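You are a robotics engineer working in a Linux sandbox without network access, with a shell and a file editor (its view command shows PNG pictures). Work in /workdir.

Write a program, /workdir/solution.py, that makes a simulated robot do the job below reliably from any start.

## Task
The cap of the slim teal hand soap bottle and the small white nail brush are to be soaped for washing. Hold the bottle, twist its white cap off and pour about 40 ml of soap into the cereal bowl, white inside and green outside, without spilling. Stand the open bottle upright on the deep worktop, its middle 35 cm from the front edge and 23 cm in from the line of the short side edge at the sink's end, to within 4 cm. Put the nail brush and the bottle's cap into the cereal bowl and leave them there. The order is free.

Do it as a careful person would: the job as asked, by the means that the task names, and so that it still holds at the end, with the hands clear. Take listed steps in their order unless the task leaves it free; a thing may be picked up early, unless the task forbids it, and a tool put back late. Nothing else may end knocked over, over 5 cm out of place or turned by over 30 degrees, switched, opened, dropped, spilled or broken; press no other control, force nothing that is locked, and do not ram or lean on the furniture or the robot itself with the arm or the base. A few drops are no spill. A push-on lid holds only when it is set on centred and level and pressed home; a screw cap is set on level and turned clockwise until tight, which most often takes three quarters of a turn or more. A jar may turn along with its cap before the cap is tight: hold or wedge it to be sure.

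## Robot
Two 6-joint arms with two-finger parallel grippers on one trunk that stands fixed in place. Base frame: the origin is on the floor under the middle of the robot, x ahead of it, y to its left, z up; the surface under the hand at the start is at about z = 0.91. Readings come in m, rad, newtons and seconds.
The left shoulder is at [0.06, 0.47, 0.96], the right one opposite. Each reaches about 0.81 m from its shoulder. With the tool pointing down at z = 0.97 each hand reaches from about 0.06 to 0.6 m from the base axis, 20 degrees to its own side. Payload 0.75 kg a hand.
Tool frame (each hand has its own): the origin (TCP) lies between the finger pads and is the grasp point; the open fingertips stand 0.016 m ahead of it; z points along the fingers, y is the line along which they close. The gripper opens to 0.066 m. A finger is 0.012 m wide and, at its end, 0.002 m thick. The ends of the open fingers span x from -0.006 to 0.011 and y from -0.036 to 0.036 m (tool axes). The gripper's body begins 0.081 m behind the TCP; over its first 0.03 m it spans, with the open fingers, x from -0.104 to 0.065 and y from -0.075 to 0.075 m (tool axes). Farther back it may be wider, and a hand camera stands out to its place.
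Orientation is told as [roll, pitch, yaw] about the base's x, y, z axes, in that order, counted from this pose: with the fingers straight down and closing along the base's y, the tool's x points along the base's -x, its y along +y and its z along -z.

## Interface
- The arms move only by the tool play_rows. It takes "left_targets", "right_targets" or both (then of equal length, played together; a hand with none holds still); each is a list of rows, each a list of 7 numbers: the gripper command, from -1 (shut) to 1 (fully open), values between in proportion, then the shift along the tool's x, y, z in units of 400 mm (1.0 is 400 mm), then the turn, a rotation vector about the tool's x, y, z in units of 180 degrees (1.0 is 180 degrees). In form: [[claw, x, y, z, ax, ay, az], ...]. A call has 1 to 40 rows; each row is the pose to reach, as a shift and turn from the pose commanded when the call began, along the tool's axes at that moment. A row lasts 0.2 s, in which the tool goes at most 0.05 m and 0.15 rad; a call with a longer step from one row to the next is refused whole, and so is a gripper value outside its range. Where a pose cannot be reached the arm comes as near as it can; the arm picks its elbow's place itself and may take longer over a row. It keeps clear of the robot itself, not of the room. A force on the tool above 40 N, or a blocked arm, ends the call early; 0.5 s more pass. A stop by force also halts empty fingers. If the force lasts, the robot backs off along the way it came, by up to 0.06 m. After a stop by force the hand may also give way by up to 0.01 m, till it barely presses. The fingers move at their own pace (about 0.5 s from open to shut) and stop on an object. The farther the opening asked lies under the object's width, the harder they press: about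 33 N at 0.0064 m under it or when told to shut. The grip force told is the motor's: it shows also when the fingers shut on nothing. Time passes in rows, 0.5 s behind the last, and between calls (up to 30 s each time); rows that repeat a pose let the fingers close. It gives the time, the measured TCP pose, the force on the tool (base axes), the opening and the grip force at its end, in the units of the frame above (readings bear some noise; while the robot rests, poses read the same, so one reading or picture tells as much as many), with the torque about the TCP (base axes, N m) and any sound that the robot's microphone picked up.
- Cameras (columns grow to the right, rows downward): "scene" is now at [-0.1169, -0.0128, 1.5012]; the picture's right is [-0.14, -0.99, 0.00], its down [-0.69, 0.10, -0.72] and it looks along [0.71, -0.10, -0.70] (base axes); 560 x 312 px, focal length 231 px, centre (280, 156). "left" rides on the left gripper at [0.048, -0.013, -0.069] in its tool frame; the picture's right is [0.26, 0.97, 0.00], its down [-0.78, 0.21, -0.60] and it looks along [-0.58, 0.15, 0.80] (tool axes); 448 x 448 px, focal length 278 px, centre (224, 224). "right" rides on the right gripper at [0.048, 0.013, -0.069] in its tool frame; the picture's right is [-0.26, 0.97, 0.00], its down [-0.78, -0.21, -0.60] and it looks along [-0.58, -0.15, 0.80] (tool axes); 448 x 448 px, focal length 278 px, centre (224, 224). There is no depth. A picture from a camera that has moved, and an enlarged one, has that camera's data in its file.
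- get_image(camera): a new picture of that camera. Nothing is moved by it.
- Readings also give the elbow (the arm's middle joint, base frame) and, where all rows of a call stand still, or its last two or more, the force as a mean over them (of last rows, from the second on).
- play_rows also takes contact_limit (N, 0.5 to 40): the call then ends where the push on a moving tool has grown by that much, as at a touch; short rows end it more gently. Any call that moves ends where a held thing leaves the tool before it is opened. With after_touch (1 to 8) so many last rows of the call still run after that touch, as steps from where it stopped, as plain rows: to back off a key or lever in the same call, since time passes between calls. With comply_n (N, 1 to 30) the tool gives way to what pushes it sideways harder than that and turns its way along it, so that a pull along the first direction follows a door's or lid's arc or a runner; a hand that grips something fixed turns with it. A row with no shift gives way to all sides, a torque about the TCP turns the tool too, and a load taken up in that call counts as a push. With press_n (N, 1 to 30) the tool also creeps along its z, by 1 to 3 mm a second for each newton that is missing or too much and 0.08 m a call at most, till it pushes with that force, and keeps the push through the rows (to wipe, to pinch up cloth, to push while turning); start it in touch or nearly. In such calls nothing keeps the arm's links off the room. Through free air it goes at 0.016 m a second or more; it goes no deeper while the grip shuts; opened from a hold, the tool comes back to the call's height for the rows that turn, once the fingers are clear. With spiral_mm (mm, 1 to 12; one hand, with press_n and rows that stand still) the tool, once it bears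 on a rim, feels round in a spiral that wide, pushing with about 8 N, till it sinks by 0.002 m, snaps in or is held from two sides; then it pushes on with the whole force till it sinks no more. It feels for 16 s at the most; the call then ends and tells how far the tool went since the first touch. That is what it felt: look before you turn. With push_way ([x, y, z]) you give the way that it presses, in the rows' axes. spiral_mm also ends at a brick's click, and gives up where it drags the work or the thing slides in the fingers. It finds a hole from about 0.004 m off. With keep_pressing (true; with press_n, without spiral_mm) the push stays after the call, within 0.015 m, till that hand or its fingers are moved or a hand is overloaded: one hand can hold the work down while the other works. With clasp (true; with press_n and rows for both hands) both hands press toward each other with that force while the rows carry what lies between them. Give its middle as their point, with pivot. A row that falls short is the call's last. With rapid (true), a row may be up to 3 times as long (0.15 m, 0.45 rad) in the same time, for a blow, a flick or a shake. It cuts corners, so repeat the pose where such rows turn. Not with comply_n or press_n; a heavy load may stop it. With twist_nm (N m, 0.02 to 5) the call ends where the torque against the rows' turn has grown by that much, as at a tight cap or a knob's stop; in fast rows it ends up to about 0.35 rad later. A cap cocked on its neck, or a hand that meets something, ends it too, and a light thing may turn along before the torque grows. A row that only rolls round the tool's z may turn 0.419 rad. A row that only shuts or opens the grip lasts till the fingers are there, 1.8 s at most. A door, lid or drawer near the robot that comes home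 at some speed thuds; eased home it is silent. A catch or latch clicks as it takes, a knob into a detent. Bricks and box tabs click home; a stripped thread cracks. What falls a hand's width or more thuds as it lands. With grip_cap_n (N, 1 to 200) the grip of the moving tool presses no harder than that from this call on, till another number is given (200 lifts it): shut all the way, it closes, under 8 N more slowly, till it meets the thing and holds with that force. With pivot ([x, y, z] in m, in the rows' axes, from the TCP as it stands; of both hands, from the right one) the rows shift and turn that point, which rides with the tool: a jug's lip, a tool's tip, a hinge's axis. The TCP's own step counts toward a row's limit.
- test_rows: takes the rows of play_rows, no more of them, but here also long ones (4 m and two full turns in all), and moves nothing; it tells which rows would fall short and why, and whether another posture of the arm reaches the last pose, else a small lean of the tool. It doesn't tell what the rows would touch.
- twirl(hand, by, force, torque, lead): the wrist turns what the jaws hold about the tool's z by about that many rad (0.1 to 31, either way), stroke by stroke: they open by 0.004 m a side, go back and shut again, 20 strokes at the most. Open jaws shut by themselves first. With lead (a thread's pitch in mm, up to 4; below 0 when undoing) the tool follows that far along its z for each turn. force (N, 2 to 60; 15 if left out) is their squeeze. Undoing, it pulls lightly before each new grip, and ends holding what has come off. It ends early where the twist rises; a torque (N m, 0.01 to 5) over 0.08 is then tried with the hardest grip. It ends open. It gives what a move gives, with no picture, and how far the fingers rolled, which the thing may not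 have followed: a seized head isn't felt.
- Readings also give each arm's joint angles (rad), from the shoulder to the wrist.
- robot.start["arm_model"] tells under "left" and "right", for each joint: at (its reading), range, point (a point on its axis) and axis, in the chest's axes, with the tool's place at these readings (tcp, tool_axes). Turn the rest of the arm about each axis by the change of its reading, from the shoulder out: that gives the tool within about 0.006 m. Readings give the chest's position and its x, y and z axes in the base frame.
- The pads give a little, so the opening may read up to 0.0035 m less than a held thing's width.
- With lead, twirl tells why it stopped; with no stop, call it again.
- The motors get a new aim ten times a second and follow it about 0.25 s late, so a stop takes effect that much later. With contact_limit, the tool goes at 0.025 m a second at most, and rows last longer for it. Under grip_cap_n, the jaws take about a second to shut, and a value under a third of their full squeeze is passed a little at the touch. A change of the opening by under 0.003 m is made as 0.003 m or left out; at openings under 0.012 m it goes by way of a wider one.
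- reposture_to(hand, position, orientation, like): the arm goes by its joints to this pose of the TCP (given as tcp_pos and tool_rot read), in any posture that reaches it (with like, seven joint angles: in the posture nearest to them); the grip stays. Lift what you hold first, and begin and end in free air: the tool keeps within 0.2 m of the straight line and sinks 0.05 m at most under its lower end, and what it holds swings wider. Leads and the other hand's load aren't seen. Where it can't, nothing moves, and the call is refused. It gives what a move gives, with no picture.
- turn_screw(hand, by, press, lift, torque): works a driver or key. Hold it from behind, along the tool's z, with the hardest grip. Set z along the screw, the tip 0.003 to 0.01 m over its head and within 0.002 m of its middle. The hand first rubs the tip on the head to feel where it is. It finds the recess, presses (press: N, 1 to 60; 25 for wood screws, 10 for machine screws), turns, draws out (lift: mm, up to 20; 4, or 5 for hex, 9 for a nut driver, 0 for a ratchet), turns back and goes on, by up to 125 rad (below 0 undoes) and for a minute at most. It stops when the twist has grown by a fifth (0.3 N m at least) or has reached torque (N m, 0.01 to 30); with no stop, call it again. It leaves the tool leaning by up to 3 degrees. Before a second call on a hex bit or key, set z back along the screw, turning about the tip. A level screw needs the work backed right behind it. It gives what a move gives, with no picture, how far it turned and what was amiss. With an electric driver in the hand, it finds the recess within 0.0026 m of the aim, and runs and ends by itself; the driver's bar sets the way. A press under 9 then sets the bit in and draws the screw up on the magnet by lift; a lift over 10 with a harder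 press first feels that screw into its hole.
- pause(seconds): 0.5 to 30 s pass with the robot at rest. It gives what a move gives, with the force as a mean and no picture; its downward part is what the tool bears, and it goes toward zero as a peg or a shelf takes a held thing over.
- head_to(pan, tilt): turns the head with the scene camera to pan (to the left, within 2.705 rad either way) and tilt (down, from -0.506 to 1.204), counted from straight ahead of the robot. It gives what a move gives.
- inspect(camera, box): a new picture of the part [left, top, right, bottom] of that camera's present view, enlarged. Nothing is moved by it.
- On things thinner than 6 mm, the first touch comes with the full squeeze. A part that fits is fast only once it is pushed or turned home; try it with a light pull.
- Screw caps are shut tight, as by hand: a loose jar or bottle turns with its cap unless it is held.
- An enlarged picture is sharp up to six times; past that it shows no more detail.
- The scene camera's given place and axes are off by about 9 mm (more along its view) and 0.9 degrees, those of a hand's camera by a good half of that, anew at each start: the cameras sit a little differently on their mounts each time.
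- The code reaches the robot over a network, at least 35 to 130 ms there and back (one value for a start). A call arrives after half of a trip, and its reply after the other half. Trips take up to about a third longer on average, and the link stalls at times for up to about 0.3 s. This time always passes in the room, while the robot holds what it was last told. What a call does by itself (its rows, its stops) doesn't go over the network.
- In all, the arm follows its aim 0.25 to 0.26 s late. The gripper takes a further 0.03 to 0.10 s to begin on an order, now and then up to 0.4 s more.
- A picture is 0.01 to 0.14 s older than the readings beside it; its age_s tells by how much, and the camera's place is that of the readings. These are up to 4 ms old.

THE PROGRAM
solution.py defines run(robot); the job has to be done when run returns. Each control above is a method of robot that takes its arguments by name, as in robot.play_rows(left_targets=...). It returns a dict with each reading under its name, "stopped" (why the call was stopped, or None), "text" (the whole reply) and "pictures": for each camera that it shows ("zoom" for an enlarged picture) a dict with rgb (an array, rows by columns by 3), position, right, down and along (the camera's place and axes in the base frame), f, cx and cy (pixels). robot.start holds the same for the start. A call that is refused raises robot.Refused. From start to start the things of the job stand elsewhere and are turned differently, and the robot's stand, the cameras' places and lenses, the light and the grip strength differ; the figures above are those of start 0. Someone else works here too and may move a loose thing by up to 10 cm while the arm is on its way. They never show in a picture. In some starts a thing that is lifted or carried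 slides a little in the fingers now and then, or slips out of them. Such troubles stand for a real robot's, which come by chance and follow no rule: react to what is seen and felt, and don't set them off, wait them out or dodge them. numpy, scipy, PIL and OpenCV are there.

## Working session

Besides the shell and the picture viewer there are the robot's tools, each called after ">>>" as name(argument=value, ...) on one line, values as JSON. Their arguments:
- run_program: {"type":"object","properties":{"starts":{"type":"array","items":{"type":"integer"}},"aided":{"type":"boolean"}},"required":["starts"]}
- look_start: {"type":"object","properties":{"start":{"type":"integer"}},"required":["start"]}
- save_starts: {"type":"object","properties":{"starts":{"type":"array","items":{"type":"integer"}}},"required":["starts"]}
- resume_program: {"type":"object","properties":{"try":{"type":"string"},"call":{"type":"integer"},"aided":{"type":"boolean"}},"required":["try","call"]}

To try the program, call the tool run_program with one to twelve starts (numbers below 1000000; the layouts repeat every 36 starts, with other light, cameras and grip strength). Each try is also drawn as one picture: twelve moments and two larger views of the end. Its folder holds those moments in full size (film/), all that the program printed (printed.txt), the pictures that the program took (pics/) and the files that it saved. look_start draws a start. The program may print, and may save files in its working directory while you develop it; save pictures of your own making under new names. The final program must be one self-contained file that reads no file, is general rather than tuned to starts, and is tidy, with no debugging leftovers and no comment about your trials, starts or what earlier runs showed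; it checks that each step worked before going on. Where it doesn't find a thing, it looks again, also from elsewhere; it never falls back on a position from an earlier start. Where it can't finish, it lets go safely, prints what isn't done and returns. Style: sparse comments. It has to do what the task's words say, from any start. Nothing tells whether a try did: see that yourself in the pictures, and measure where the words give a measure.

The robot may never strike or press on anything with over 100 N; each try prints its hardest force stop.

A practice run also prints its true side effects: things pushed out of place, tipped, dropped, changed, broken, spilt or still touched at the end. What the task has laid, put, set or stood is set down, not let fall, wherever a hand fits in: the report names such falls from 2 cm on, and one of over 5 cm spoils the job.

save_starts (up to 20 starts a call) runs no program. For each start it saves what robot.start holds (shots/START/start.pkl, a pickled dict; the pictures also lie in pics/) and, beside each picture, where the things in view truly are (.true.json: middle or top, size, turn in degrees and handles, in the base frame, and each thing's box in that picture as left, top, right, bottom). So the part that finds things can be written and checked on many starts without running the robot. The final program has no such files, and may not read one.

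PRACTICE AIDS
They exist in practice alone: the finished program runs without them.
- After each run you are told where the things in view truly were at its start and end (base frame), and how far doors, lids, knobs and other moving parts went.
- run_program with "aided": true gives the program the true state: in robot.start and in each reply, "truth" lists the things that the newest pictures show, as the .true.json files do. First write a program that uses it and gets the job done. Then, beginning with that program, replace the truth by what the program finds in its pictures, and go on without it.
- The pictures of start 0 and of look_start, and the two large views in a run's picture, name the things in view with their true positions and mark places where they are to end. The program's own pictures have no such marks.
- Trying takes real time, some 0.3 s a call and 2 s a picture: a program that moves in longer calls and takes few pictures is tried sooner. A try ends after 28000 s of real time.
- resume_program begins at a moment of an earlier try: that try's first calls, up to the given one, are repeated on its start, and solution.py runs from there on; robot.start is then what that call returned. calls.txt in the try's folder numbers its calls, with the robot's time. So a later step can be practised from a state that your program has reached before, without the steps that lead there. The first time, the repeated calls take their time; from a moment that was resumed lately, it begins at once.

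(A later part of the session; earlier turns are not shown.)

```bash
cd /workdir; cat src/j_job.py
```

```text
# ---------------------------------------------------------------- the job

SIGHTS = np.array([PARK, [0.15, -0.35, 1.85, 0.9, 0.9, -0.6], [0.3, -0.45, 1.95, 0.0, 0.45, 1.2],
                   [0.2, -0.3, 2.2, -0.9, -0.6, 0.8], [0.0, -0.5, 2.3, 0.0, -0.5, -0.5]])
HEAD_POSES = ((0.0, 0.75), (-0.3, 0.85), (0.25, 0.65))
LEAST_WIDTH = 0.009
ATTEMPTS = 6


class Spout:
    """Tips the held bottle with its lip over the bowl."""

    def __init__(self, body, bottle, bowl, style):
        self.body, self.bottle, self.bowl, self.style = body, bottle, bowl, style
        self.tilt = 0.0

    def poses(self, tilts):
        return pouring(self.bowl, self.bottle.hold, self.style, tilts)

    def play(self, tilts):
        hand, arm = self.bottle.hand, self.body.arms[self.bottle.hand]
        back = self.poses(np.linspace(tilts[-1], 0, 8))
        self.tilt, arm.way_out = tilts[-1], [back[k] for k in range(1, 8) if tilts[-1] > 0]
        self.body.play(hand, solve_arm(hand, self.poses(tilts), arm.aim[4]))

    def tip(self, tilt):
        self.play(np.linspace(self.tilt, tilt, int(abs(tilt - self.tilt) / 0.08) + 2)[1:])

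    def dip(self, tilt):
        """Tips to a tilt for a second, and back to where nothing runs."""
        if tilt - self.tilt > 10 * DEGREE:
            self.tip(tilt - 7 * DEGREE)
        self.play(tilt - DEGREE * np.array([4, 1.5, 0, 0, 0, 0, 0, 0, 3.5, 7, 7]))


class Job:
    def __init__(self, robot):
        self.body = Body(robot)
        self.arms, self.eyes = self.body.arms, Eyes(self.body)
        self.bowl, self.bottle, self.cap, self.brush = Bowl(), Bottle(), Cap(), Brush()
        self.room = Room(self.arms, self.bowl, [self.bottle, self.cap, self.brush])
        self.plan, self.finder = Planner(self.room, self.eyes), Finder(self.room, self.eyes)
        self.ready = self.checked = False
        self.poured, self.flow_tilt = 0.0, 70 * DEGREE

    # ------------------------------------------------------------ getting about

    def go(self, hand, q):
        """Goes to a posture; on the way down among the things, it looks at them after every few centimetres."""
        arm = self.arms[hand]
        if arm.in_step and np.abs(q - arm.aim).max() < 1e-3:
            return
        path, load = self.room.route(hand, q), self.room.load(hand)
        if path is None:
            if load:
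                load[0].held_by = None
            raise Trouble(f"there is no clear way for the {hand} arm")
        steps = np.diff(tool_at(hand, np.vstack([arm.aim, path])).p, axis=0)
        among = np.any([self.room.could_meet(hand, path, t) for t in self.room.on_worktop() if self.ready], 0)
        looks = np.ceil(np.cumsum(np.linalg.norm(steps, axis=1) * among * (steps[:, 2] < 0.002)) / 0.08)
        for k, part in enumerate(np.split(path, np.flatnonzero(np.diff(looks)) + 1)):
            if k:
                self.watch_things(hand, part)
            self.body.follow(hand, part)

    def watch_things(self, hand, path):
        """Makes sure that what stands near a path is still there; if not, the way out is upward."""
        arm = self.arms[hand]
        for thing in self.room.on_worktop():
            if not thing.astray and self.room.could_meet(hand, path, thing).any() and self.finder.moved(thing, hand):
                thing.astray, above = True, arm.aimed().shifted(0.07 * UP)
                if track(hand, through([arm.aimed(), above]), arm.aim[4], 0.0) is not None:
                    arm.way_out = [above]
                raise Trouble(f"the {thing.name} has been moved")

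    def park(self, *hands):
        for hand in sorted(hands, key=lambda h: self.bottle.hand == h):
            self.go(hand, self.plan.out_of_way(hand) if self.bottle.hand == hand else PARK)

    def leave(self, hand):
        """Backs out of a tight place."""
        arm = self.arms[hand]
        poses, arm.way_out = arm.way_out, []
        if poses:
            self.body.move(hand, *poses, step=0.015)

    # ------------------------------------------------------------ looking

    def look_from_hand(self, hand, point, yaw=None):
        way = self.plan.viewpoint(hand, point, bearing(point - SHOULDER[hand]) if yaw is None else yaw)
        if way:
            self.park(OTHER[hand])
            self.go(hand, way.joints[0])
            return self.eyes.look(hand)

    def free_hands(self):
        return [hand for hand in HANDS if not self.room.load(hand)]

    def sightings(self, thing):
        """Where it was and all over the worktop: from the head, again with the arms out of the way, from the hands."""
        finder = self.finder
        yield thing.pose and finder.from_head(thing, thing.pose.p)
        yield (thing.astray or not thing.pose) and finder.scan(thing)
        self.park(*HANDS)
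        yield thing.pose and finder.from_head(thing, thing.pose.p) or finder.scan(thing)
        places = [self.room.corner + [x, y, 0] for x, y in ((0.22, 0.15), (0.22, 0.45), (0.35, 0.3))]
        for place, hand in product(([thing.pose.p] if thing.pose else []) + places, self.free_hands()):
            view = self.look_from_hand(hand, place + 0.03 * UP)
            yield view and (finder.spot(view, thing, place, 0.06) or finder.scan(thing, view))

    def find(self, thing):
        pose = next((pose for pose in self.sightings(thing) if pose), None)
        if not pose:
            thing.pose = None
            raise Trouble(f"the {thing.name} can't be seen")
        thing.seen_at(pose)

    def review(self):
        """Follows the things on the worktop; one that doesn't show is hidden, unless its place is bare."""
        for thing in sorted(self.room.on_worktop(), key=lambda thing: not thing.astray):
            view = self.finder.close_up(thing, thing.pose.p)
            pose = self.finder.spot(view, thing, thing.pose.p, 0.04)
            if pose:
                thing.seen_at(pose)
            elif thing.astray or self.finder.vacated(view, thing):
                thing.astray = True
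                self.find(thing)
        if not self.bowl.pose:
            self.find(self.bowl)

    def confirm(self, thing, hand, found_at):
        """Makes sure that a thing stands as it did. From so near, a hand judges the bottle's distance badly."""
        finder = self.finder
        pose = thing is not self.bottle and finder.respot(self.eyes.look(hand), thing)
        if pose:
            return thing.seen_at(pose)
        off = finder.strayed(thing, found_at)
        if not (thing is self.bottle and finder.respot(self.eyes.look(hand), thing) if off is None else off < STILL):
            thing.astray = True
            raise Trouble(f"the {thing.name} isn't where it was")

    # ------------------------------------------------------------ getting ready

    def survey(self):
        for hand in HANDS:
            self.body.reposture(hand, PARK)
        for pan, tilt in HEAD_POSES:
            self.room.corner = find_corner(self.eyes.face(pan, tilt))
            if self.room.corner is not None:
                break
        else:
            raise Trouble("the worktop's corner can't be seen")
        self.range_head(self.finder.likely_poses(self.finder.overview(), self.bowl))
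        for thing in (self.bowl, self.bottle, self.brush):
            thing.pose = self.finder.scan(thing)
        self.room.chart(self.eyes.whole, self.room.corner)

    def range_head(self, guesses):
        """Shifts the head's camera along its line of sight till the bowl shows at its true size."""
        for guess in guesses:
            view = self.eyes.zoom(guess.p + 0.04 * UP, 0.3)
            pose, share = fit_rim(view, fit_rim(view, guess)[0])
            if share > 0.8:
                sight = pose.p + RIM_HEIGHT * UP - view.pose.p
                self.eyes.shift_head(sight * (TABLE - pose.p[2]) / sight[2])
                corner = find_corner(self.eyes.whole)
                self.room.corner = self.room.corner if corner is None else corner
                return

    def calibrate(self, hand):
        """Finds the joints' offsets and the camera's place from pictures of the room."""
        arm, shots = self.arms[hand], []
        for q in SIGHTS:
            self.go(hand, q)
            shots.append((arm.joints() - arm.zero, self.eyes.raw(hand)))
            if len(shots) == 1:
                tool = arm.reading()
        zero, turned = fit_joint_zeros(hand, shots)
        arm.aim, arm.zero = arm.aim + zero - arm.zero, zero
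        self.eyes.mount[hand] = Pose(fit_mount([view for _, view in shots], tool), turned)

    def align_head(self):
        """Shifts the head's camera so that it sees the bowl where the hands see it, unless that is moved meanwhile."""
        bowl = self.bowl
        for _ in range(3):
            place = bowl.pose.p
            views = [self.look_from_hand(hand, place + RIM_HEIGHT * UP) for hand in HANDS]
            poses = [self.finder.spot(view, bowl, place, 0.05) for view in views if view]
            self.park(*HANDS)
            self.find(bowl)
            if span(bowl.pose.p, place) < STILL:
                shifts = [pose.p - place for pose in poses if pose]
                shift = sum(shifts, np.zeros(3)) / (len(shifts) + 0.2)
                self.eyes.shift_head(shift)
                for thing in self.room.on_worktop():
                    thing.pose = thing.pose.shifted(shift)
                return self.room.chart(self.eyes.whole, self.room.corner + shift)

    def prepare(self):
        self.survey()
        for hand in HANDS:
            self.calibrate(hand)
            self.park(hand)
        if not self.bowl.pose:
            self.find(self.bowl)
            self.range_head([self.bowl.pose])
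        self.align_head()
        self.ready = True
        for thing in (self.bottle, self.brush):
            if not thing.pose:
                self.find(thing)
                self.room.chart(self.eyes.whole, self.room.corner)

    # ------------------------------------------------------------ picking and placing

    def pick(self, thing, hand, options):
        body, arm, found_at = self.body, self.arms[hand], thing.pose
        self.park(OTHER[hand])
        picks = self.plan.picks(thing, thing.pose, hand, options)
        if picks and thing is self.bottle:
            view = self.look_from_hand(hand, thing.pose.apply(thing.middle), bearing(picks[0][0].poses.R[0, :, 2]))
            thing.seen_at(view and self.finder.spot(view, thing, thing.pose.p, 0.04) or thing.pose)
            picks = self.plan.picks(thing, thing.pose, hand, options)
        if not picks:
            raise Trouble(f"the {hand} hand has no way to take the {thing.name}")
        way, grasp = picks[0]
        thing.tries[hand, grasp.kind] += 1
        body.set_grip(hand, thing.opening)
        self.go(hand, way.joints[0])
        arm.way_out = [way.poses[0]]
        body.settle(hand, 0.003)
        for back in (0.04, 0.0):
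            self.watch_things(hand, way.joints)
            self.confirm(thing, hand, found_at)
            tool = thing.pose * grasp.tool
            body.move(hand, tool.backed(back + 0.03), tool.backed(back))
            body.settle(hand)
        if not LEAST_WIDTH < body.set_grip(hand, 0.0) < thing.loose_opening:
            raise Trouble(f"the fingers didn't shut well on the {thing.name}")
        thing.taken(hand, grasp.hold, grasp.kind, arm.width())
        arm.way_out = [tool.shifted(thing.lift * UP)]
        self.leave(hand)
        self.check_hold(thing)

    def check_hold(self, thing):
        if self.arms[thing.hand].width() < LEAST_WIDTH:
            raise Trouble(f"the {thing.name} has slipped out")

    def check_seat(self):
        """Looks whether the bottle has slid in the fingers. As it tapers, even a small slide changes their opening."""
        bottle, width = self.bottle, self.arms[self.bottle.hand].width()
        self.check_hold(bottle)
        hold = self.finder.hold_of(bottle)
        if not hold:
            return
        slide = np.linalg.norm(hold.apply(bottle.middle) - bottle.hold.apply(bottle.middle))
        swing = np.linalg.norm(rot_vector(hold.R @ bottle.hold.R.T))
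        if max(slide / 0.012, swing / (6 * DEGREE)) > (1.0 if abs(width - bottle.held_width) > 0.001 else 2.2):
            bottle.hold, bottle.held_width, fingers = hold, width, hold.inv().p
            if abs(fingers[0]) > 0.015 or fingers[2] > 0.112:
                bottle.held_by = None
            raise Trouble("the bottle has slid in the fingers")

    def lower(self, hand, tool):
        """Goes down in steps till the worktop holds the hand back; gives the last pose aimed at."""
        arm, heights = self.arms[hand], []
        for depth in np.arange(-0.016, 0.04, 0.008):
            self.body.move(hand, tool.shifted(-depth * UP), step=0.006)
            heights.append(arm.pose().p[2] - tool.p[2])
            sunk = -np.diff(heights)
            if len(sunk) and sunk[-1] < 0.004 and heights[-1] < 0.007 or len(sunk) > 1 and sunk[-2:].sum() < 0.006:
                break
        return arm.aimed()

    def put_down(self, thing, way):
        body, hand, arm = self.body, thing.hand, self.arms[thing.hand]
        tool = way.poses[-1].shifted(-thing.lift * UP)
        self.park(OTHER[hand])
        self.go(hand, way.joints[-1])
        arm.way_out = [way.poses[-1]]
        body.settle(hand)
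        self.watch_things(hand, way.joints)
        self.check_seat() if thing is self.bottle else self.check_hold(thing)
        pressed = self.lower(hand, tool)
        self.check_hold(thing)
        thing.pose, thing.hand = self.plan.left_at(thing, tool * thing.hold), None
        arm.way_out = [pressed.shifted(0.012 * UP), way.poses[0]]
        body.set_grip(hand, thing.opening)
        self.leave(hand)

    def takers(self, thing, finish, options):
        """For each hand, the grasps with which it can finish, as {(hand, kind): score}."""
        ways = {(hand, kind): finish(hand, thing, grasp.hold)
                for hand in HANDS for kind, grasp in {g.kind: g for g in options}.items()}
        return {key: way.score for key, way in ways.items() if way}

    def relay(self, thing, options, scores):
        """A way to put a held thing down where the hand that can best finish with it can take it, or None."""
        for slack in (0.25, 2.0):
            least = max(scores.values(), default=0) - slack
            takers = [(hand, [g for g in options if scores.get((hand, g.kind), -9) > least]) for hand in HANDS]
            way = self.plan.aside(thing.hand, thing, thing.hold, takers if scores else [(thing.hand, thing.grasps)])
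            if way:
                return way

    def fetch(self, thing, finish, options):
        """Gets the thing into a hand that can finish with it, by way of the worktop if need be; gives that way."""
        for relays in range(3):
            if not thing.hand:
                self.find(thing)
            scores = self.takers(thing, finish, options)
            if not scores:
                raise Trouble(f"no hand has a way to finish with the {thing.name}")
            enough = min(max(scores.values()) - 0.3, 0.1) - relays
            if not thing.hand:
                self.pick(thing, *self.choose_pick(thing, {key for key in scores if scores[key] > enough}, scores))
            way = any(thing.held_by == g.kind for g in options) and finish(thing.hand, thing, thing.hold)
            relay = not (way and way.score > enough) and self.relay(thing, options, scores)
            if way and not relay:
                return way
            if not relay:
                break
            self.put_down(thing, relay)
        raise Trouble(f"the {thing.name} can't be brought where it has to go")

    def choose_pick(self, thing, finishing, scores):
        """A free hand and its grasps: such as can finish, or else any that lift the thing."""
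        picks = [pick for hand in self.free_hands() for pick in self.plan.picks(thing, thing.pose, hand, thing.grasps)]
        if not picks:
            raise Trouble(f"no hand has a way to take the {thing.name}")

        def worth(pick):
            way, key = pick[0], (pick[0].hand, pick[1].kind)
            return min(way.score, 0.6) * 2 + (1 + 0.5 * scores[key] if key in finishing else 0) + 0.1 * way.score

        way, grasp = max(picks, key=worth)
        direct = (way.hand, grasp.kind) in finishing
        return way.hand, [g for g in thing.grasps if not direct or (way.hand, g.kind) in finishing]

    # ------------------------------------------------------------ the cap

    def reach_cap(self, hand, seat):
        """Brings the open fingers down to the cap by sight; gives the tool's pose there in the holder's frame."""
        body = self.body
        self.arms[hand].way_out = [seat.backed(0.06)]
        for reach, back in ((0.025, 0.025), (0.005, 0.01)):
            body.settle(hand)
            shift, share = fit_cap(self.eyes.look(hand), seat * CAP_GRASP.inv() * CAP_SEAT, reach)
            if share < 0.4:
                raise Trouble("the cap can't be seen on the bottle")
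            seat = seat.shifted(shift)
            body.move(hand, seat.backed(back + 0.015), seat.backed(back), step=0.008)
        return self.arms[OTHER[hand]].pose().inv() * seat

    def twist_off(self, hand, seat_in_holder):
        body, arm, holder = self.body, self.arms[hand], self.arms[OTHER[hand]]

        def rolled(angle, back=0.0):
            return (seat * Pose(np.zeros(3), turn(UP, angle))).backed(back)

        def apart():
            return (holder.pose().p - arm.pose().p) @ seat.R[:, 2]

        for stroke in range(8):
            seat = (holder.pose() * seat_in_holder).backed(min(0.001 * stroke, 0.003))
            body.move(hand, rolled(CAP_STROKE), step=0.005, angle=0.14)
            arm.way_out = [rolled(CAP_STROKE, 0.06)]
            body.settle(hand)
            if not 0.021 < body.set_grip(hand, 0.0) < 0.03:
                raise Trouble("the fingers didn't shut well on the cap")
            self.bottle.loosen_cap()
            body.move(hand, rolled(-CAP_STROKE, 0.001), angle=0.12)
            arm.way_out = [rolled(-CAP_STROKE, 0.06)]
            if stroke >= 2:
                before = apart()
                body.move(hand, rolled(-CAP_STROKE, 0.024), step=0.006)
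                if apart() - before > 0.012 and arm.width() > 0.021:
                    return
                if arm.width() < 0.021:
                    raise Trouble("the fingers slid off the cap")
                body.move(hand, rolled(-CAP_STROKE))
            body.set_grip(hand, CAP_OPENING)
        raise Trouble("the cap doesn't come off")

    def uncap(self):
        body, bottle = self.body, self.bottle
        self.fetch(bottle, self.plan.pour, POURING_GRASPS)
        holder, hand = bottle.hand, OTHER[bottle.hand]
        way = self.plan.uncap(holder, bottle, bottle.hold)
        if not way:
            bottle.held_by = None
            raise Trouble("there is no room to unscrew the cap")
        self.park(hand)
        self.go(holder, way.joints[0])
        body.settle(holder)
        body.hold_still(holder)
        self.check_seat()
        body.set_grip(hand, 0.054)
        self.go(hand, way.poses.joints[0])
        try:
            self.twist_off(hand, self.reach_cap(hand, way.poses.poses))
        except Trouble:
            bottle.held_by = None
            raise
        bottle.lose_cap()
        self.cap.taken(hand, CAP_GRASP.inv() * CAP_SEAT, self.cap.grasps[0].kind, self.arms[hand].width())
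        self.leave(hand)

    # ------------------------------------------------------------ the soap

    def soap_poured(self, spout):
        """The millilitres in the bowl; where the bottle hides the puddle, it is tipped farther back."""
        self.check_hold(self.bottle)
        ml = self.finder.gauge(self.bottle)
        if ml is None:
            spout.tip(30 * DEGREE)
            ml = self.finder.gauge(self.bottle)
        if ml is None:
            raise Trouble("the puddle can't be watched")
        return ml

    def pour(self):
        """Pours in dashes that get smaller, measuring after each."""
        body, bottle = self.body, self.bottle
        self.park(*[hand for hand in HANDS if hand != bottle.hand])
        self.find(self.bowl)
        way = self.fetch(bottle, self.plan.pour, POURING_GRASPS)
        self.park(OTHER[bottle.hand])
        self.go(bottle.hand, way.joints[0])
        self.watch_things(bottle.hand, way.joints)
        self.check_seat()
        spout = Spout(body, bottle, self.bowl.pose, way.poses)
        spout.tip(45 * DEGREE)
        body.settle(bottle.hand, 0.003)
        self.poured = self.soap_poured(spout)
        self.flow_tilt -= 3 * DEGREE
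        while self.poured < DOSE_ML and self.flow_tilt < POUR_TILTS[-1]:
            self.flow_tilt += DEGREE * np.interp(self.poured, [0.5, 2, 13, 28], [2.0, 1.0, 0.6, 0.25])
            spout.dip(self.flow_tilt)
            self.poured = self.soap_poured(spout)
            if self.poured >= DOSE_ML:
                spout.tip(spout.tilt - 10 * DEGREE)
                body.call("pause", seconds=2.0)
                self.poured = self.soap_poured(spout)
        spout.tip(0.0)
        body.call("pause", seconds=1.5)
        if self.poured < DOSE_ML - 5:
            raise Trouble("too little soap comes out")

    # ------------------------------------------------------------ putting things in their places

    def goal(self):
        return self.room.corner + GOAL_FROM_CORNER

    def goal_crowded(self):
        """Whether the bottle at its place would hem in a thing that has yet to be taken."""
        return any(span(thing.pose.p, self.goal()) < 0.15 for thing in self.room.standing_things(self.bottle))

    def stand_bottle(self):
        bottle, finish = self.bottle, self.plan.to_goal
        way = bottle.hand and bottle.held_by and not self.goal_crowded() and finish(bottle.hand, bottle, bottle.hold)
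        if bottle.hand and not (way and way.score > 0.1):
            relay = self.relay(bottle, BODY_GRASPS, self.takers(bottle, finish, BODY_GRASPS))
            if relay:
                return self.put_down(bottle, relay)
        self.put_down(bottle, way or self.fetch(bottle, finish, BODY_GRASPS))
        self.park(*HANDS)
        self.find(bottle)

    def sink(self, thing):
        """Lays a thing in the bowl."""
        body, finder = self.body, self.finder
        way = self.fetch(thing, self.plan.into_bowl, thing.grasps)
        hand, planned = thing.hand, self.bowl.pose.p
        self.park(OTHER[hand])
        self.go(hand, way.joints[0])
        body.settle(hand)
        self.check_hold(thing)
        if not (finder.follow_rim(self.eyes.look(hand)) or finder.follow_rim(finder.close_up(self.bowl, planned))):
            self.bowl.astray = True
            raise Trouble("the bowl isn't where it was")
        poses = way.poses.shifted(self.bowl.pose.p - planned)
        self.arms[hand].way_out = [poses[0]]
        body.move(hand, poses[0], poses[-1].shifted(0.012 * UP))
        body.settle(hand, 0.002, 2)
        body.move(hand, poses[-1], step=0.005)
        self.check_hold(thing)
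        thing.hand = None
        body.set_grip(hand, thing.loose_opening)
        self.check_sunk(thing, hand, poses[-1] * thing.hold)

    def check_sunk(self, thing, hand, let_go_at):
        """Backs out of the bowl and looks whether the thing lies in it."""
        def views():
            yield self.eyes.look(hand)
            self.park(hand)
            yield self.finder.close_up(self.bowl, self.bowl.pose.p)
            for other in self.free_hands():
                yield self.look_from_hand(other, self.bowl.pose.p + 0.02 * UP)

        thing.sunk_at, thing.pose = self.plan.sunk_at(thing, let_go_at), None
        self.leave(hand)
        if not any(view and lies_in_soap(view, self.bowl.pose, thing) for view in views()):
            thing.sunk_at = None
            thing.fall()
            raise Trouble(f"the {thing.name} doesn't show in the bowl")

    def check_result(self):
        self.park(*HANDS)
        self.review()
        self.find(self.bottle)
        self.checked = self.bottle_placed()

    # ------------------------------------------------------------ the order of things

    def bottle_placed(self):
        bottle = self.bottle
        return not bottle.capped and not bottle.hand and bottle.pose and span(bottle.pose.p, self.goal()) < 0.032

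    def undone(self):
        """What is left to do, as (words, step) pairs: those that go in order, and those that don't."""
        bottle, cap, brush = self.bottle, self.cap, self.brush
        first = [("looking round", not self.ready, self.prepare),
                 ("unscrewing the cap", bottle.capped, self.uncap),
                 ("pouring the soap", self.poured < DOSE_ML - 5, self.pour)]
        later = [("standing the bottle in its place", bottle, self.stand_bottle),
                 ("putting the cap in the bowl", cap, lambda: self.sink(cap)),
                 ("putting the nail brush in the bowl", brush, lambda: self.sink(brush))]
        later = [entry for entry in later if not (self.bottle_placed() if entry[1] is bottle else entry[1].sunk_at)]
        later.sort(key=lambda entry: (not entry[1].hand, entry[1] is bottle and self.ready and self.goal_crowded()))
        if not later and not self.checked:
            later = [("checking the result", None, self.check_result)]
        return [(words, step) for words, due, step in first if due], [(words, step) for words, _, step in later]

    def recover(self):
        """Lets go of what isn't properly held and backs both hands out."""
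        for hand in sorted(HANDS, key=lambda h: self.bottle.hand == h):
            arm, load = self.arms[hand], self.room.load(hand)
            lost = load and arm.width() < LEAST_WIDTH and load[0]
            if lost:
                lost.pose, lost.hand = self.plan.left_at(lost, arm.pose() * lost.hold), None
                lost.fall()
            if not self.room.load(hand) and arm.opening() < LEAST_WIDTH:
                self.body.set_grip(hand, 0.054)
            if not arm.in_step:
                self.body.reposture(hand, arm.joints())
            self.leave(hand)
            if lost in (self.cap, self.brush) and self.bowl.pose and span(lost.pose.p, self.bowl.pose.p) < RIM_RADIUS:
                self.check_sunk(lost, hand, lost.pose)

    def withdraw(self, hand):
        """Sets down what the hand still holds and takes it out of the way."""
        load = self.room.load(hand)
        way = load and self.plan.aside(hand, *load, takers=())
        if way:
            self.put_down(load[0], way)
        self.park(hand)

    def attempt(self, words, *steps):
        try:
            for step in steps:
                step()
            return True
        except (Trouble, ValueError, cv2.error) as trouble:
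            print(f"Trouble in {words}: {trouble}")
            return False

    def run(self):
        failures = Counter()
        for _ in range(40):
            if not self.attempt("backing out", self.recover):
                continue
            first, later = self.undone()
            steps = [step for step in first[:1] or later if failures[step[0]] < ATTEMPTS]
            if not steps:
                break
            words, step = min(steps, key=lambda step: failures[step[0]] // 2)
            failures[words] += not self.attempt(words, *[self.review] * self.ready, step)
        for hand in sorted(HANDS * 2, key=lambda h: self.bottle.hand != h):
            self.attempt("taking the hands away", self.recover, lambda: self.withdraw(hand))
        for words, _ in sum(self.undone(), []):
            print("Not done:", words)


def run(robot):
    Job(robot).run()
```

```bash
cd /workdir; cat src/h_plan.py src/e_things.py
```

```text
# ---------------------------------------------------------------- ways of doing each step

POUR_TILTS = np.arange(0, 105, 7.5) * DEGREE
CAP_GRASP = Pose(CAP_SEAT.p + 0.0185 * UP, TOOL_DOWN)
CAP_OPENING, CAP_STROKE = 0.042, 0.8


def lowered(thing, poses, floor):
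    """The poses, raised or lowered till the thing rests on floor(level places, reach)."""
    centres, radii = thing.balls_at(poses)
    return poses.shifted((floor(centres, radii) + radii - centres[..., 2]).max(-1)[:, None] * UP)


def leaning(hold, x, y, yaw, lean):
    """Poses of a held thing, tilted about the line along which the fingers close."""
    return standing(x, y, yaw) * Pose(np.zeros((len(x), 3)), turn(hold.R[1], lean))


def pouring(bowl, hold, style, tilts):
    """Tool poses that tip the bottle sideways with its lip over the bowl."""
    yaw, way, height, short = style
    R = turn(heading(yaw), way * tilts) @ turn(UP, yaw - bearing(hold.R[2]))
    over = RIM_HEIGHT + height + 0.165 * np.maximum(np.cos(tilts) - 0.12, 0)
    lips = bowl.p + 0.012 * heading(yaw - way * np.pi / 2) - short * heading(yaw) + over[:, None] * UP
    return Pose(lips - R @ LIP, R) * hold.inv()


def blocked(eye, points, balls):
    """Which of the points the balls hide from the eye."""
    centres, radii = balls[0].reshape(-1, 3) - eye, np.resize(balls[1], balls[0].size // 3)
    rays = (points - eye) / np.linalg.norm(points - eye, axis=1)[:, None]
    return (np.sum(centres ** 2, 1) - (rays @ centres.T) ** 2 < (np.abs(radii) + 0.006) ** 2).any(1)


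class Planner:
    """Finds, for each step, the way that leaves most room. Each method gives a Way or None."""

    def __init__(self, room, eyes):
        self.room, self.eyes = room, eyes

    def on_worktop(self, hand, thing, tool):
        """In along the fingers to a thing that stands on the worktop and up with it, or the same backward."""
        poses = through([tool.backed(thing.back), tool, tool.shifted(thing.lift * UP)])
        return self.room.rate(hand, poses, thing.opening, but=thing)

    def picks(self, thing, pose, hand, options):
        """The (way, grasp) pairs for taking the thing at that pose, best first."""
        found = []
        for grasp in options:
            tool = pose * grasp.tool
            if np.linalg.norm(tool.apply(WRIST) - SHOULDER[hand]) < UPPER_ARM + FOREARM:
                way = self.on_worktop(hand, thing, tool)
                if way:
                    score = way.score + grasp.liking - 0.12 * thing.tries[hand, grasp.kind]
                    found.append((way._replace(score=score), grasp))
        return sorted(found, key=lambda pair: -pair[0].score)

    def set_down(self, hand, thing, hold, places, likings):
        k, yaw, lean = choices(range(len(places)), np.arange(24) * np.pi / 12, thing.leans)
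        k = k.astype(int)
        poses = lowered(thing, leaning(hold, *places[k, :2].T, yaw, lean), lambda centres, radii: TABLE)
        return self.room.best_way(hand, poses * hold.inv(), likings[k] - 0.5 * np.abs(lean),
                                  lambda tool: self.on_worktop(hand, thing, tool), thing.opening, thing)

    def to_goal(self, hand, bottle, hold):
        offsets = np.vstack([np.zeros(3), ring(0.01, 0.01, 0, n=8), ring(0.02, 0.02, 0, n=8)])
        places = self.room.corner + GOAL_FROM_CORNER + offsets
        free = (self.room.elbow_room(bottle, places) > 0.008) & (self.room.cells(self.room.bare, places) > 0.035)
        if free.any():
            return self.set_down(hand, bottle, hold, places[free], -35 * np.linalg.norm(offsets[free], axis=1))

    def aside(self, hand, thing, hold, takers):
        """Sets a thing down where one of the takers, (hand, grasps) pairs, can pick it up; with none, anywhere."""
        room = self.room
        places = grid(room.corner + 0.06, room.corner + [0.4, 0.5, 0], 0.035).reshape(-1, 3)
        places = places[room.cells(room.bare, places) > thing.radius + 0.025]
        places = places[room.elbow_room(thing, places) > 0.03]
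        if not len(places):
            return None
        likings = 4 * np.minimum(room.elbow_room(thing, places) - 0.11, 0)
        likings -= 0.3 * np.linalg.norm(places - room.arms[hand].aimed().p, axis=1)
        if not isinstance(thing, Bottle):
            likings += 4 * np.minimum(np.linalg.norm(places - room.corner - GOAL_FROM_CORNER, axis=1) - 0.16, 0)
        if not takers:
            return self.set_down(hand, thing, hold, places, likings)
        k, yaw, lean = choices(range(len(places)), np.arange(16) * np.pi / 8, thing.leans)
        k = k.astype(int)
        upright = standing(*places[k, :2].T, yaw)
        reach = [joint_margin(solve_arm(taker, upright * grasp.tool, 1 - 2 * side))
                 for taker, options in takers for grasp in options for side in (0, 1)]
        likings = likings[k] - 0.5 * np.abs(lean) - np.where(np.max(reach, 0) > 0.12, 0, np.inf)
        poses = lowered(thing, leaning(hold, *places[k, :2].T, yaw, lean), lambda centres, radii: TABLE)

        def judge(tool):
            way, left = self.on_worktop(hand, thing, tool), self.left_at(thing, tool * hold)
            onward = way and [pick.score for taker in takers for pick, _ in self.picks(thing, left, *taker)]
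            return way._replace(score=min(way.score, max(onward))) if onward else None

        return room.best_way(hand, poses * hold.inv(), likings, judge, thing.opening, thing)

    @staticmethod
    def left_at(thing, pose):
        """Where a thing that is let go at that pose comes to stand."""
        return standing(*pose.apply(thing.middle)[:2], pose.yaw())

    def sunk_at(self, thing, pose):
        """Where a thing that is let go at that pose comes to lie in the bowl."""
        bowl = self.room.bowl.pose.p
        off = (pose.apply(thing.middle) - bowl) * [1, 1, 0]
        off = unit(off) * min(np.linalg.norm(off), max(0.034 - thing.radius, 0.008))
        return standing(*(bowl + off)[:2], pose.yaw(), WALL_HEIGHT[0])

    def into_bowl(self, hand, thing, hold):
        room, bowl = self.room, self.room.bowl.pose
        spots = bowl.apply(np.vstack([np.zeros(3), ring(0.012, 0.012, 0, n=6), ring(0.025, 0.025, 0, n=8),
                                      ring(0.04, 0.04, 0, n=10)]))
        k, yaw, lean, roll = choices(range(len(spots)), np.arange(16) * np.pi / 8, np.arange(-3, 4) / 4, (0, -0.3, 0.3))
        poses = leaning(hold, *spots[k.astype(int), :2].T, yaw, lean)
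        poses = poses * Pose(np.zeros((len(k), 3)), turn(hold.R[2], roll)) * Pose(-thing.middle)

        def floor(centres, radii):
            out = np.linalg.norm((centres - bowl.p)[..., :2], axis=-1) + 0.6 * radii
            return TABLE + np.interp(out, WALL_RADIUS, WALL_HEIGHT) + 0.004

        poses = lowered(thing, poses, floor)
        likings = -0.3 * np.abs(lean) - 0.5 * np.abs(roll)
        if isinstance(thing, Cap):
            likings += 12 * np.minimum(np.linalg.norm(spots - bowl.p, axis=1), 0.025)[k.astype(int)] - 0.3
        k, spare = choices(range(len(k)), (0.0, 0.006, 0.012, 0.019))
        poses, likings = poses[k.astype(int)].shifted(spare[:, None] * UP), likings[k.astype(int)]
        for other in room.loose:
            if other.sunk_at and other is not thing:
                likings += 40 * np.minimum(ball_gap(thing.balls_at(poses), other.balls_at(other.sunk_at)) - 0.001, 0)
        fall = poses.apply(thing.middle)[:, 2] - thing.middle[2] - TABLE - WALL_HEIGHT[0]
        likings -= np.interp(fall, [0.009, 0.017, 0.04], [0, 0.2, 1.5], right=np.inf)
        rise, opening = (RIM_HEIGHT + 0.01) * UP, thing.loose_opening
        return room.best_way(hand, poses * hold.inv(), likings, lambda tool: room.rate(
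            hand, through([tool.shifted(rise), tool], 0.012), opening, thing), opening, thing)

    def pour(self, hand, bottle, hold):
        """The way's poses are the style that pouring takes; those that leave the puddle in view come first."""
        room, bowl, eye, best = self.room, self.room.bowl.pose, self.eyes.whole.pose.p, None
        puddle = bowl.apply(ring(0.043, 0.043, 0.019))
        puddle = puddle[(puddle - bowl.p) @ unit((bowl.p - eye) * [1, 1, 0]) > -0.012]
        swings = np.arange(-7, 8) * 0.15
        for height, short, swing, way in product((0.055, 0.07, 0.09), (0.0, 0.012, 0.024), swings, (1, -1)):
            liking = -8 * (height - 0.07) - 14 * (short - 0.012) - 0.1 * abs(swing)
            if best and best.score > 1 + liking:
                continue
            style = bearing(bowl.p - SHOULDER[hand]) + swing, way, height, short
            found = room.rate(hand, pouring(bowl, hold, style, POUR_TILTS), 0.03, bottle, (bottle, hold))
            if found:
                hidden = blocked(eye, puddle, arm_balls(hand, found.joints[10:13], 0.03, (bottle, hold)))
                score = found.score + liking - 0.7 * ramp(hidden.mean(), 0.1, 0.7)
                if not best or score > best.score:
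                    best = found._replace(score=score, poses=style)
        return best

    def on_cap(self, hand, bottle_pose, holder_balls):
        """Down on the cap and through a stroke; the way's poses are the seat halfway through the stroke."""
        best = None
        for roll in np.arange(12) * np.pi / 6:
            seat = bottle_pose * CAP_GRASP * Pose(np.zeros(3), turn(UP, roll))
            if seat.R[:, 0] @ (holder_balls[0][0, -6] - seat.p) > -0.1:
                continue
            a, b = [seat * Pose(np.zeros(3), turn(UP, angle)) for angle in (CAP_STROKE, -CAP_STROKE)]
            way = self.room.rate(hand, through([seat.backed(0.06), seat, a, seat, b, b.backed(0.05)], 0.03, 0.25),
                                 CAP_OPENING, spare=lambda balls: ball_gap(balls, holder_balls) + 0.016)
            if way and (not best or way.score > best.score):
                best = way._replace(poses=seat)
        return best

    def uncap(self, hand, bottle, hold):
        """Holds the bottle out to the other hand; the way's poses are that hand's way."""
        room, other = self.room, OTHER[hand]
        x, y, lift, swing, tilt = choices(room.corner[0] + np.arange(0.05, 0.26, 0.05), np.arange(-0.15, 0.21, 0.05),
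                                          (0.065, 0.085, 0.12), np.arange(-0.75, 0.8, 0.25), (0.0, 0.2, 0.4, 0.6))
        y = -SIDE[hand] * y
        yaw = np.arctan2(y - SHOULDER[hand][1], x - SHOULDER[hand][0]) + swing - bearing(hold.R[2])
        tipped = Pose(np.zeros((len(x), 3)), turn(unit(np.cross(UP, hold.R[2])), tilt))
        poses = standing(x, y, yaw, lift + 0.087) * tipped * Pose(-0.087 * UP)
        reach, own_reach = [np.linalg.norm(SHOULDER[h] - (poses * tool).apply(WRIST), axis=1)
                            for h, tool in ((other, CAP_GRASP), (hand, hold.inv()))]
        likings = -0.4 * tilt - 2 * lift - 0.3 * np.abs(swing) - 5 * np.maximum(room.corner[1] + 0.06 - y, 0)
        likings -= np.where(reach < 0.59, 0.4 * ramp(np.maximum(reach, own_reach), 0.55, 0.59), np.inf)

        def judge(tool):
            way = room.rate(hand, through([tool, tool]), 0.03, bottle, (bottle, hold),
                            lambda balls: room.slid_gap(bottle, hold, through([tool, tool])) + 0.012)
            partner = way and self.on_cap(other, tool * hold, arm_balls(hand, way.joints[0], 0.03))
            return partner and way._replace(score=min(way.score, partner.score), poses=partner)

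        return room.best_way(hand, poses * hold.inv(), likings, judge, 0.03, bottle)

    def out_of_way(self, hand):
        """A posture that holds the bottle upright at the arm's own side."""
        thing, hold = self.room.load(hand)
        swing, reach, lift = choices((0.0, 0.25, 0.5, 0.75), (0.42, 0.5), (0.1, 0.16, 0.24))
        yaw = -SIDE[hand] * swing
        poses = standing(SHOULDER[hand][0] + reach * np.cos(yaw), SHOULDER[hand][1] + reach * np.sin(yaw),
                         yaw - bearing(hold.R[2]), lift)
        way = self.room.best_way(hand, poses * hold.inv(), -swing - lift, lambda tool: self.room.rate(
            hand, through([tool, tool]), 0.03, thing, (thing, hold), lambda b: self.room.gap(b) - 0.01), 0.03)
        return way.joints[0] if way else self.room.arms[hand].aim

    def viewpoint(self, hand, point, yaw):
        """Aims the hand's camera at a point from above, looking about along yaw."""
        swing, down, distance = choices(np.arange(-1.2, 1.3, 0.3), (0.5, 0.7, 0.9), (0.26, 0.32, 0.4))
        R = np.array([tool_axes(yaw + s, d + 0.64) for s, d in zip(swing, down)])
        ends = Pose(point - R @ np.array([0.048, 0, -0.069]) - distance[:, None] * (R @ np.array([-0.58, 0, 0.81])), R)
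        room, likings = self.room, -0.5 * np.abs(swing) - 0.3 * np.abs(down - 0.7) - distance

        def judge(tool):
            return room.rate(hand, through([tool, tool]), FULL_OPENING, None, room.load(hand),
                             lambda balls: room.gap(balls) - 0.02)

        return room.best_way(hand, ends, likings, judge, FULL_OPENING)


# ---------------------------------------------------------------- the things of the job

def ring(a, b, z, power=2.0, n=24):
    t = np.arange(n) * 2 * np.pi / n
    c, s = np.cos(t), np.sin(t)
    return np.stack([a * np.sign(c) * np.abs(c) ** (2 / power),
                     b * np.sign(s) * np.abs(s) ** (2 / power), np.full(n, z)], 1)


# Half width, half thickness and height of the bottle's sections.
BOTTLE_SECTIONS = [(0.0263, 0.0138, 0.0), (0.0298, 0.017, 0.008), (0.0272, 0.016, 0.05),
                   (0.0226, 0.0134, 0.1), (0.0249, 0.0138, 0.132), (0.0145, 0.0129, 0.146)]
BOTTLE_RINGS = [ring(*section, 3.0) for section in BOTTLE_SECTIONS]
BOTTLE_PARTS = [np.vstack(BOTTLE_RINGS[a:b]) for a, b in ((0, 3), (2, 4), (3, 5), (4, 6))]
BOTTLE_BALLS = [(x, 0, z, 0.016) for x in (-0.013, 0.013) for z in np.linspace(0.016, 0.128, 7)]
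BOTTLE_BALLS += [(0, 0, 0.151, 0.015)]
NECK = np.vstack([ring(0.0115, 0.0115, z) for z in (0.146, 0.162)])
LIP = np.array([0.0, 0.0, 0.162])

CAP_RADIUS, CAP_HEIGHT, CAP_SEAT = 0.0135, 0.015, Pose([0, 0, 0.15])
CAP_SHELL = np.vstack([ring(CAP_RADIUS, CAP_RADIUS, z) for z in (0, CAP_HEIGHT)])
CAP_BALLS = [(x, y, 0.0075, 0.0075) for x, y, _ in ring(0.008, 0.008, 0, n=6)]

BRUSH_BACK = np.vstack([ring(0.036, 0.014, 0.012, 8), ring(0.036, 0.014, 0.019, 8), ring(0.0297, 0.0107, 0.0347, 5)])
BRISTLES = np.vstack([ring(0.033, 0.012, z, 8) for z in (0.001, 0.012)])
BRUSH_BALLS = [(x, 0, z, 0.014) for x in (-0.024, -0.008, 0.008, 0.024) for z in (0.014, 0.024)]
FALLEN_BRUSH = np.vstack([ring(0.035, 0.011, z, 5) for z in (0.003, 0.028)])
FALLEN_BRUSH_BALLS = [(x, y, 0.014, 0.014) for x in (-0.024, -0.008, 0.008, 0.024) for y in (-0.005, 0.005)]

# Radius and height along the inside of the bowl, and the millilitres up to there.
WALL_HEIGHT = np.linspace(0.0075, 0.067, 60)
WALL_RADIUS = np.interp(WALL_HEIGHT, [0.0075, 0.0107, 0.0151, 0.0187, 0.0235, 0.0272, 0.043, 0.058, 0.067],
                        [0.03, 0.034, 0.0379, 0.0425, 0.049, 0.0522, 0.0635, 0.0705, 0.0732])
WALL_ML = 3 + 1e6 * np.append(0, np.cumsum(np.pi * WALL_RADIUS[1:] * WALL_RADIUS[:-1] * np.diff(WALL_HEIGHT)))
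RIM_RADIUS, RIM_HEIGHT = WALL_RADIUS[-1], WALL_HEIGHT[-1]
RIM = ring(RIM_RADIUS, RIM_RADIUS, RIM_HEIGHT, n=48)

# The tool's pose on a thing before the jaws shut, and the thing's pose in the tool after it.
Grasp = namedtuple("Grasp", "kind tool hold liking")


def grasps(height, pitch, yaws, skews=(0.0,), liking=0.0, beyond=0.0):
    """Grasps at a height, and so far beyond the thing's middle; skewed fingers turn it into line as they shut."""
    places = [height * UP + beyond * heading(yaw) for yaw in yaws]
    return [Grasp((height, pitch, beyond), Pose(place, tool_axes(yaw + skew, pitch)),
                  Pose(place, tool_axes(yaw, pitch)).inv(), liking - 0.6 * abs(skew))
            for yaw, place in zip(yaws, places) for skew in skews]


def low_grasps(tips, yaws, slants=(0.0, -0.25, 0.25, -0.5, 0.5, -0.7, 0.7), off_middle=0.0):
    """From above, at several slants, with the fingertips so high over the worktop."""
    return [g for slant in slants
            for g in grasps(tips + 0.016 * np.cos(slant) + 0.006 * abs(np.sin(slant)), np.pi / 2 + slant, yaws,
                            liking=-0.25 * abs(slant) - 8 * off_middle, beyond=np.sign(slant) * off_middle)]


ENDS, ALL_ROUND, SKEWS = (0.0, np.pi), np.arange(16) * np.pi / 8, (0.0, -0.13, 0.13, -0.26, 0.26)
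HALF_TURN = np.arange(12) * np.pi / 12
POURING_GRASPS = grasps(0.083, 0.25, ENDS, SKEWS) + grasps(0.087, 0.33, ENDS, SKEWS, -0.1)
BODY_GRASPS = POURING_GRASPS + [g for height, pitch in ((0.1, 0.6), (0.122, 0.3), (0.122, 0.55), (0.124, 0.85))
                                for g in grasps(height, pitch, ENDS, SKEWS, -0.15)]
LIFTING_GRASPS = BODY_GRASPS + [g for pitch in (0.35, 0.7) for g in grasps(0.158, pitch, ALL_ROUND, liking=-0.5)]


class Thing:
    """A shape for the eyes, balls for the planner, and where it is: standing free or in a hand."""
    balls, grasps, yaws, leans = [], [], [0.0], [0.0]
    opening, loose_opening, back, lift = 0.054, 0.036, 0.07, 0.04
    pose = hand = hold = held_by = held_width = sunk_at = None
    astray = fallen = False

    def __init__(self):
        self.tries = Counter()

    @property
    def middle(self):
        return np.vstack(self.parts).mean(0)

    @property
    def height(self):
        return np.vstack(self.parts)[:, 2].max()

    def parts_at(self, pose):
        return [pose.apply(part) for part in self.parts]

    def balls_at(self, pose):
        balls = np.array(self.balls, float).reshape(-1, 4)
        return pose.apply(balls[:, :3]), balls[:, 3]

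    def seen_at(self, pose):
        """Takes a new pose, keeping to the old yaw as far as the shape's symmetry allows."""
        old = self.pose.yaw() if self.pose else 0.0
        self.pose = standing(*pose.p[:2], old + (wrap(pose.yaw() - old, np.pi) if len(self.yaws) > 1 else 0.0))
        self.astray = False

    def taken(self, hand, hold, kind, width):
        self.hand, self.hold, self.held_by, self.held_width = hand, hold, kind, width
        self.tries.clear()

    def fall(self):
        self.astray = self.fallen = True

    def evidence(self, view):
        return view.pale

    def edges(self, view):
        return view.hues

    def marked(self, view, pose):
        """Whether the thing's own mark shows at that pose; None where it has none to show."""


class Bottle(Thing):
    name, balls, grasps, yaws = "bottle", BOTTLE_BALLS, LIFTING_GRASPS, HALF_TURN
    parts = BOTTLE_PARTS + [CAP_SEAT.apply(CAP_SHELL)]
    opening, back, lift, radius = FULL_OPENING, 0.085, 0.072, 0.03
    capped = sealed = True

    def loosen_cap(self):
        self.sealed, self.grasps = False, BODY_GRASPS

    def lose_cap(self):
        self.capped, self.parts = False, BOTTLE_PARTS + [NECK]

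    def evidence(self, view):
        return view.cool if view.close else 0.7 * view.pale + 0.3 * view.cool

    def edges(self, view):
        return view.hues if view.close else self.evidence(view)

    def marked(self, view, pose):
        """The teal soap, while there is enough of it to show round the label."""
        if self.capped:
            return view.read(view.cool, pose.apply(np.linspace(0.005, 0.1, 20)[:, None] * UP)).max() > 0.4


class Cap(Thing):
    name, parts, balls, radius = "cap", [CAP_SHELL], CAP_BALLS, 0.014
    grasps, leans, footprint = low_grasps(0.004, ALL_ROUND), (0.0, -0.3, 0.3), 0.00057


class Brush(Thing):
    name, parts, balls, radius = "nail brush", [BRUSH_BACK], BRUSH_BALLS, 0.037
    grasps = low_grasps(0.009, ENDS) + low_grasps(0.009, ENDS, (-0.45, 0.45, -0.75, 0.75), 0.017)
    yaws, footprint = HALF_TURN, 0.0018

    def fall(self):
        """On its flank it shows as a thin loop, with the bristles on either side of it."""
        super().fall()
        self.parts, self.balls = [FALLEN_BRUSH], FALLEN_BRUSH_BALLS
        self.opening, self.loose_opening = FULL_OPENING, 0.046

    def evidence(self, view):
        return view.filled(view.pale, 0.013) if self.fallen else view.pale

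    def marked(self, view, pose):
        """The dark bristles under its back, unless it is seen from straight above."""
        band = view.mask([pose.apply(BRISTLES)]) > view.mask([pose.apply(BRUSH_BACK)])
        if not self.fallen and band.sum() > (0.009 * view.pixels_per_metre(pose.p)) ** 2:
            return (view.clear * (view.light < -0.85))[band].mean() > 0.15


class Bowl(Thing):
    name, parts, radius = "bowl", [RIM], 0.076

    def edges(self, view):
        return view.pale
```

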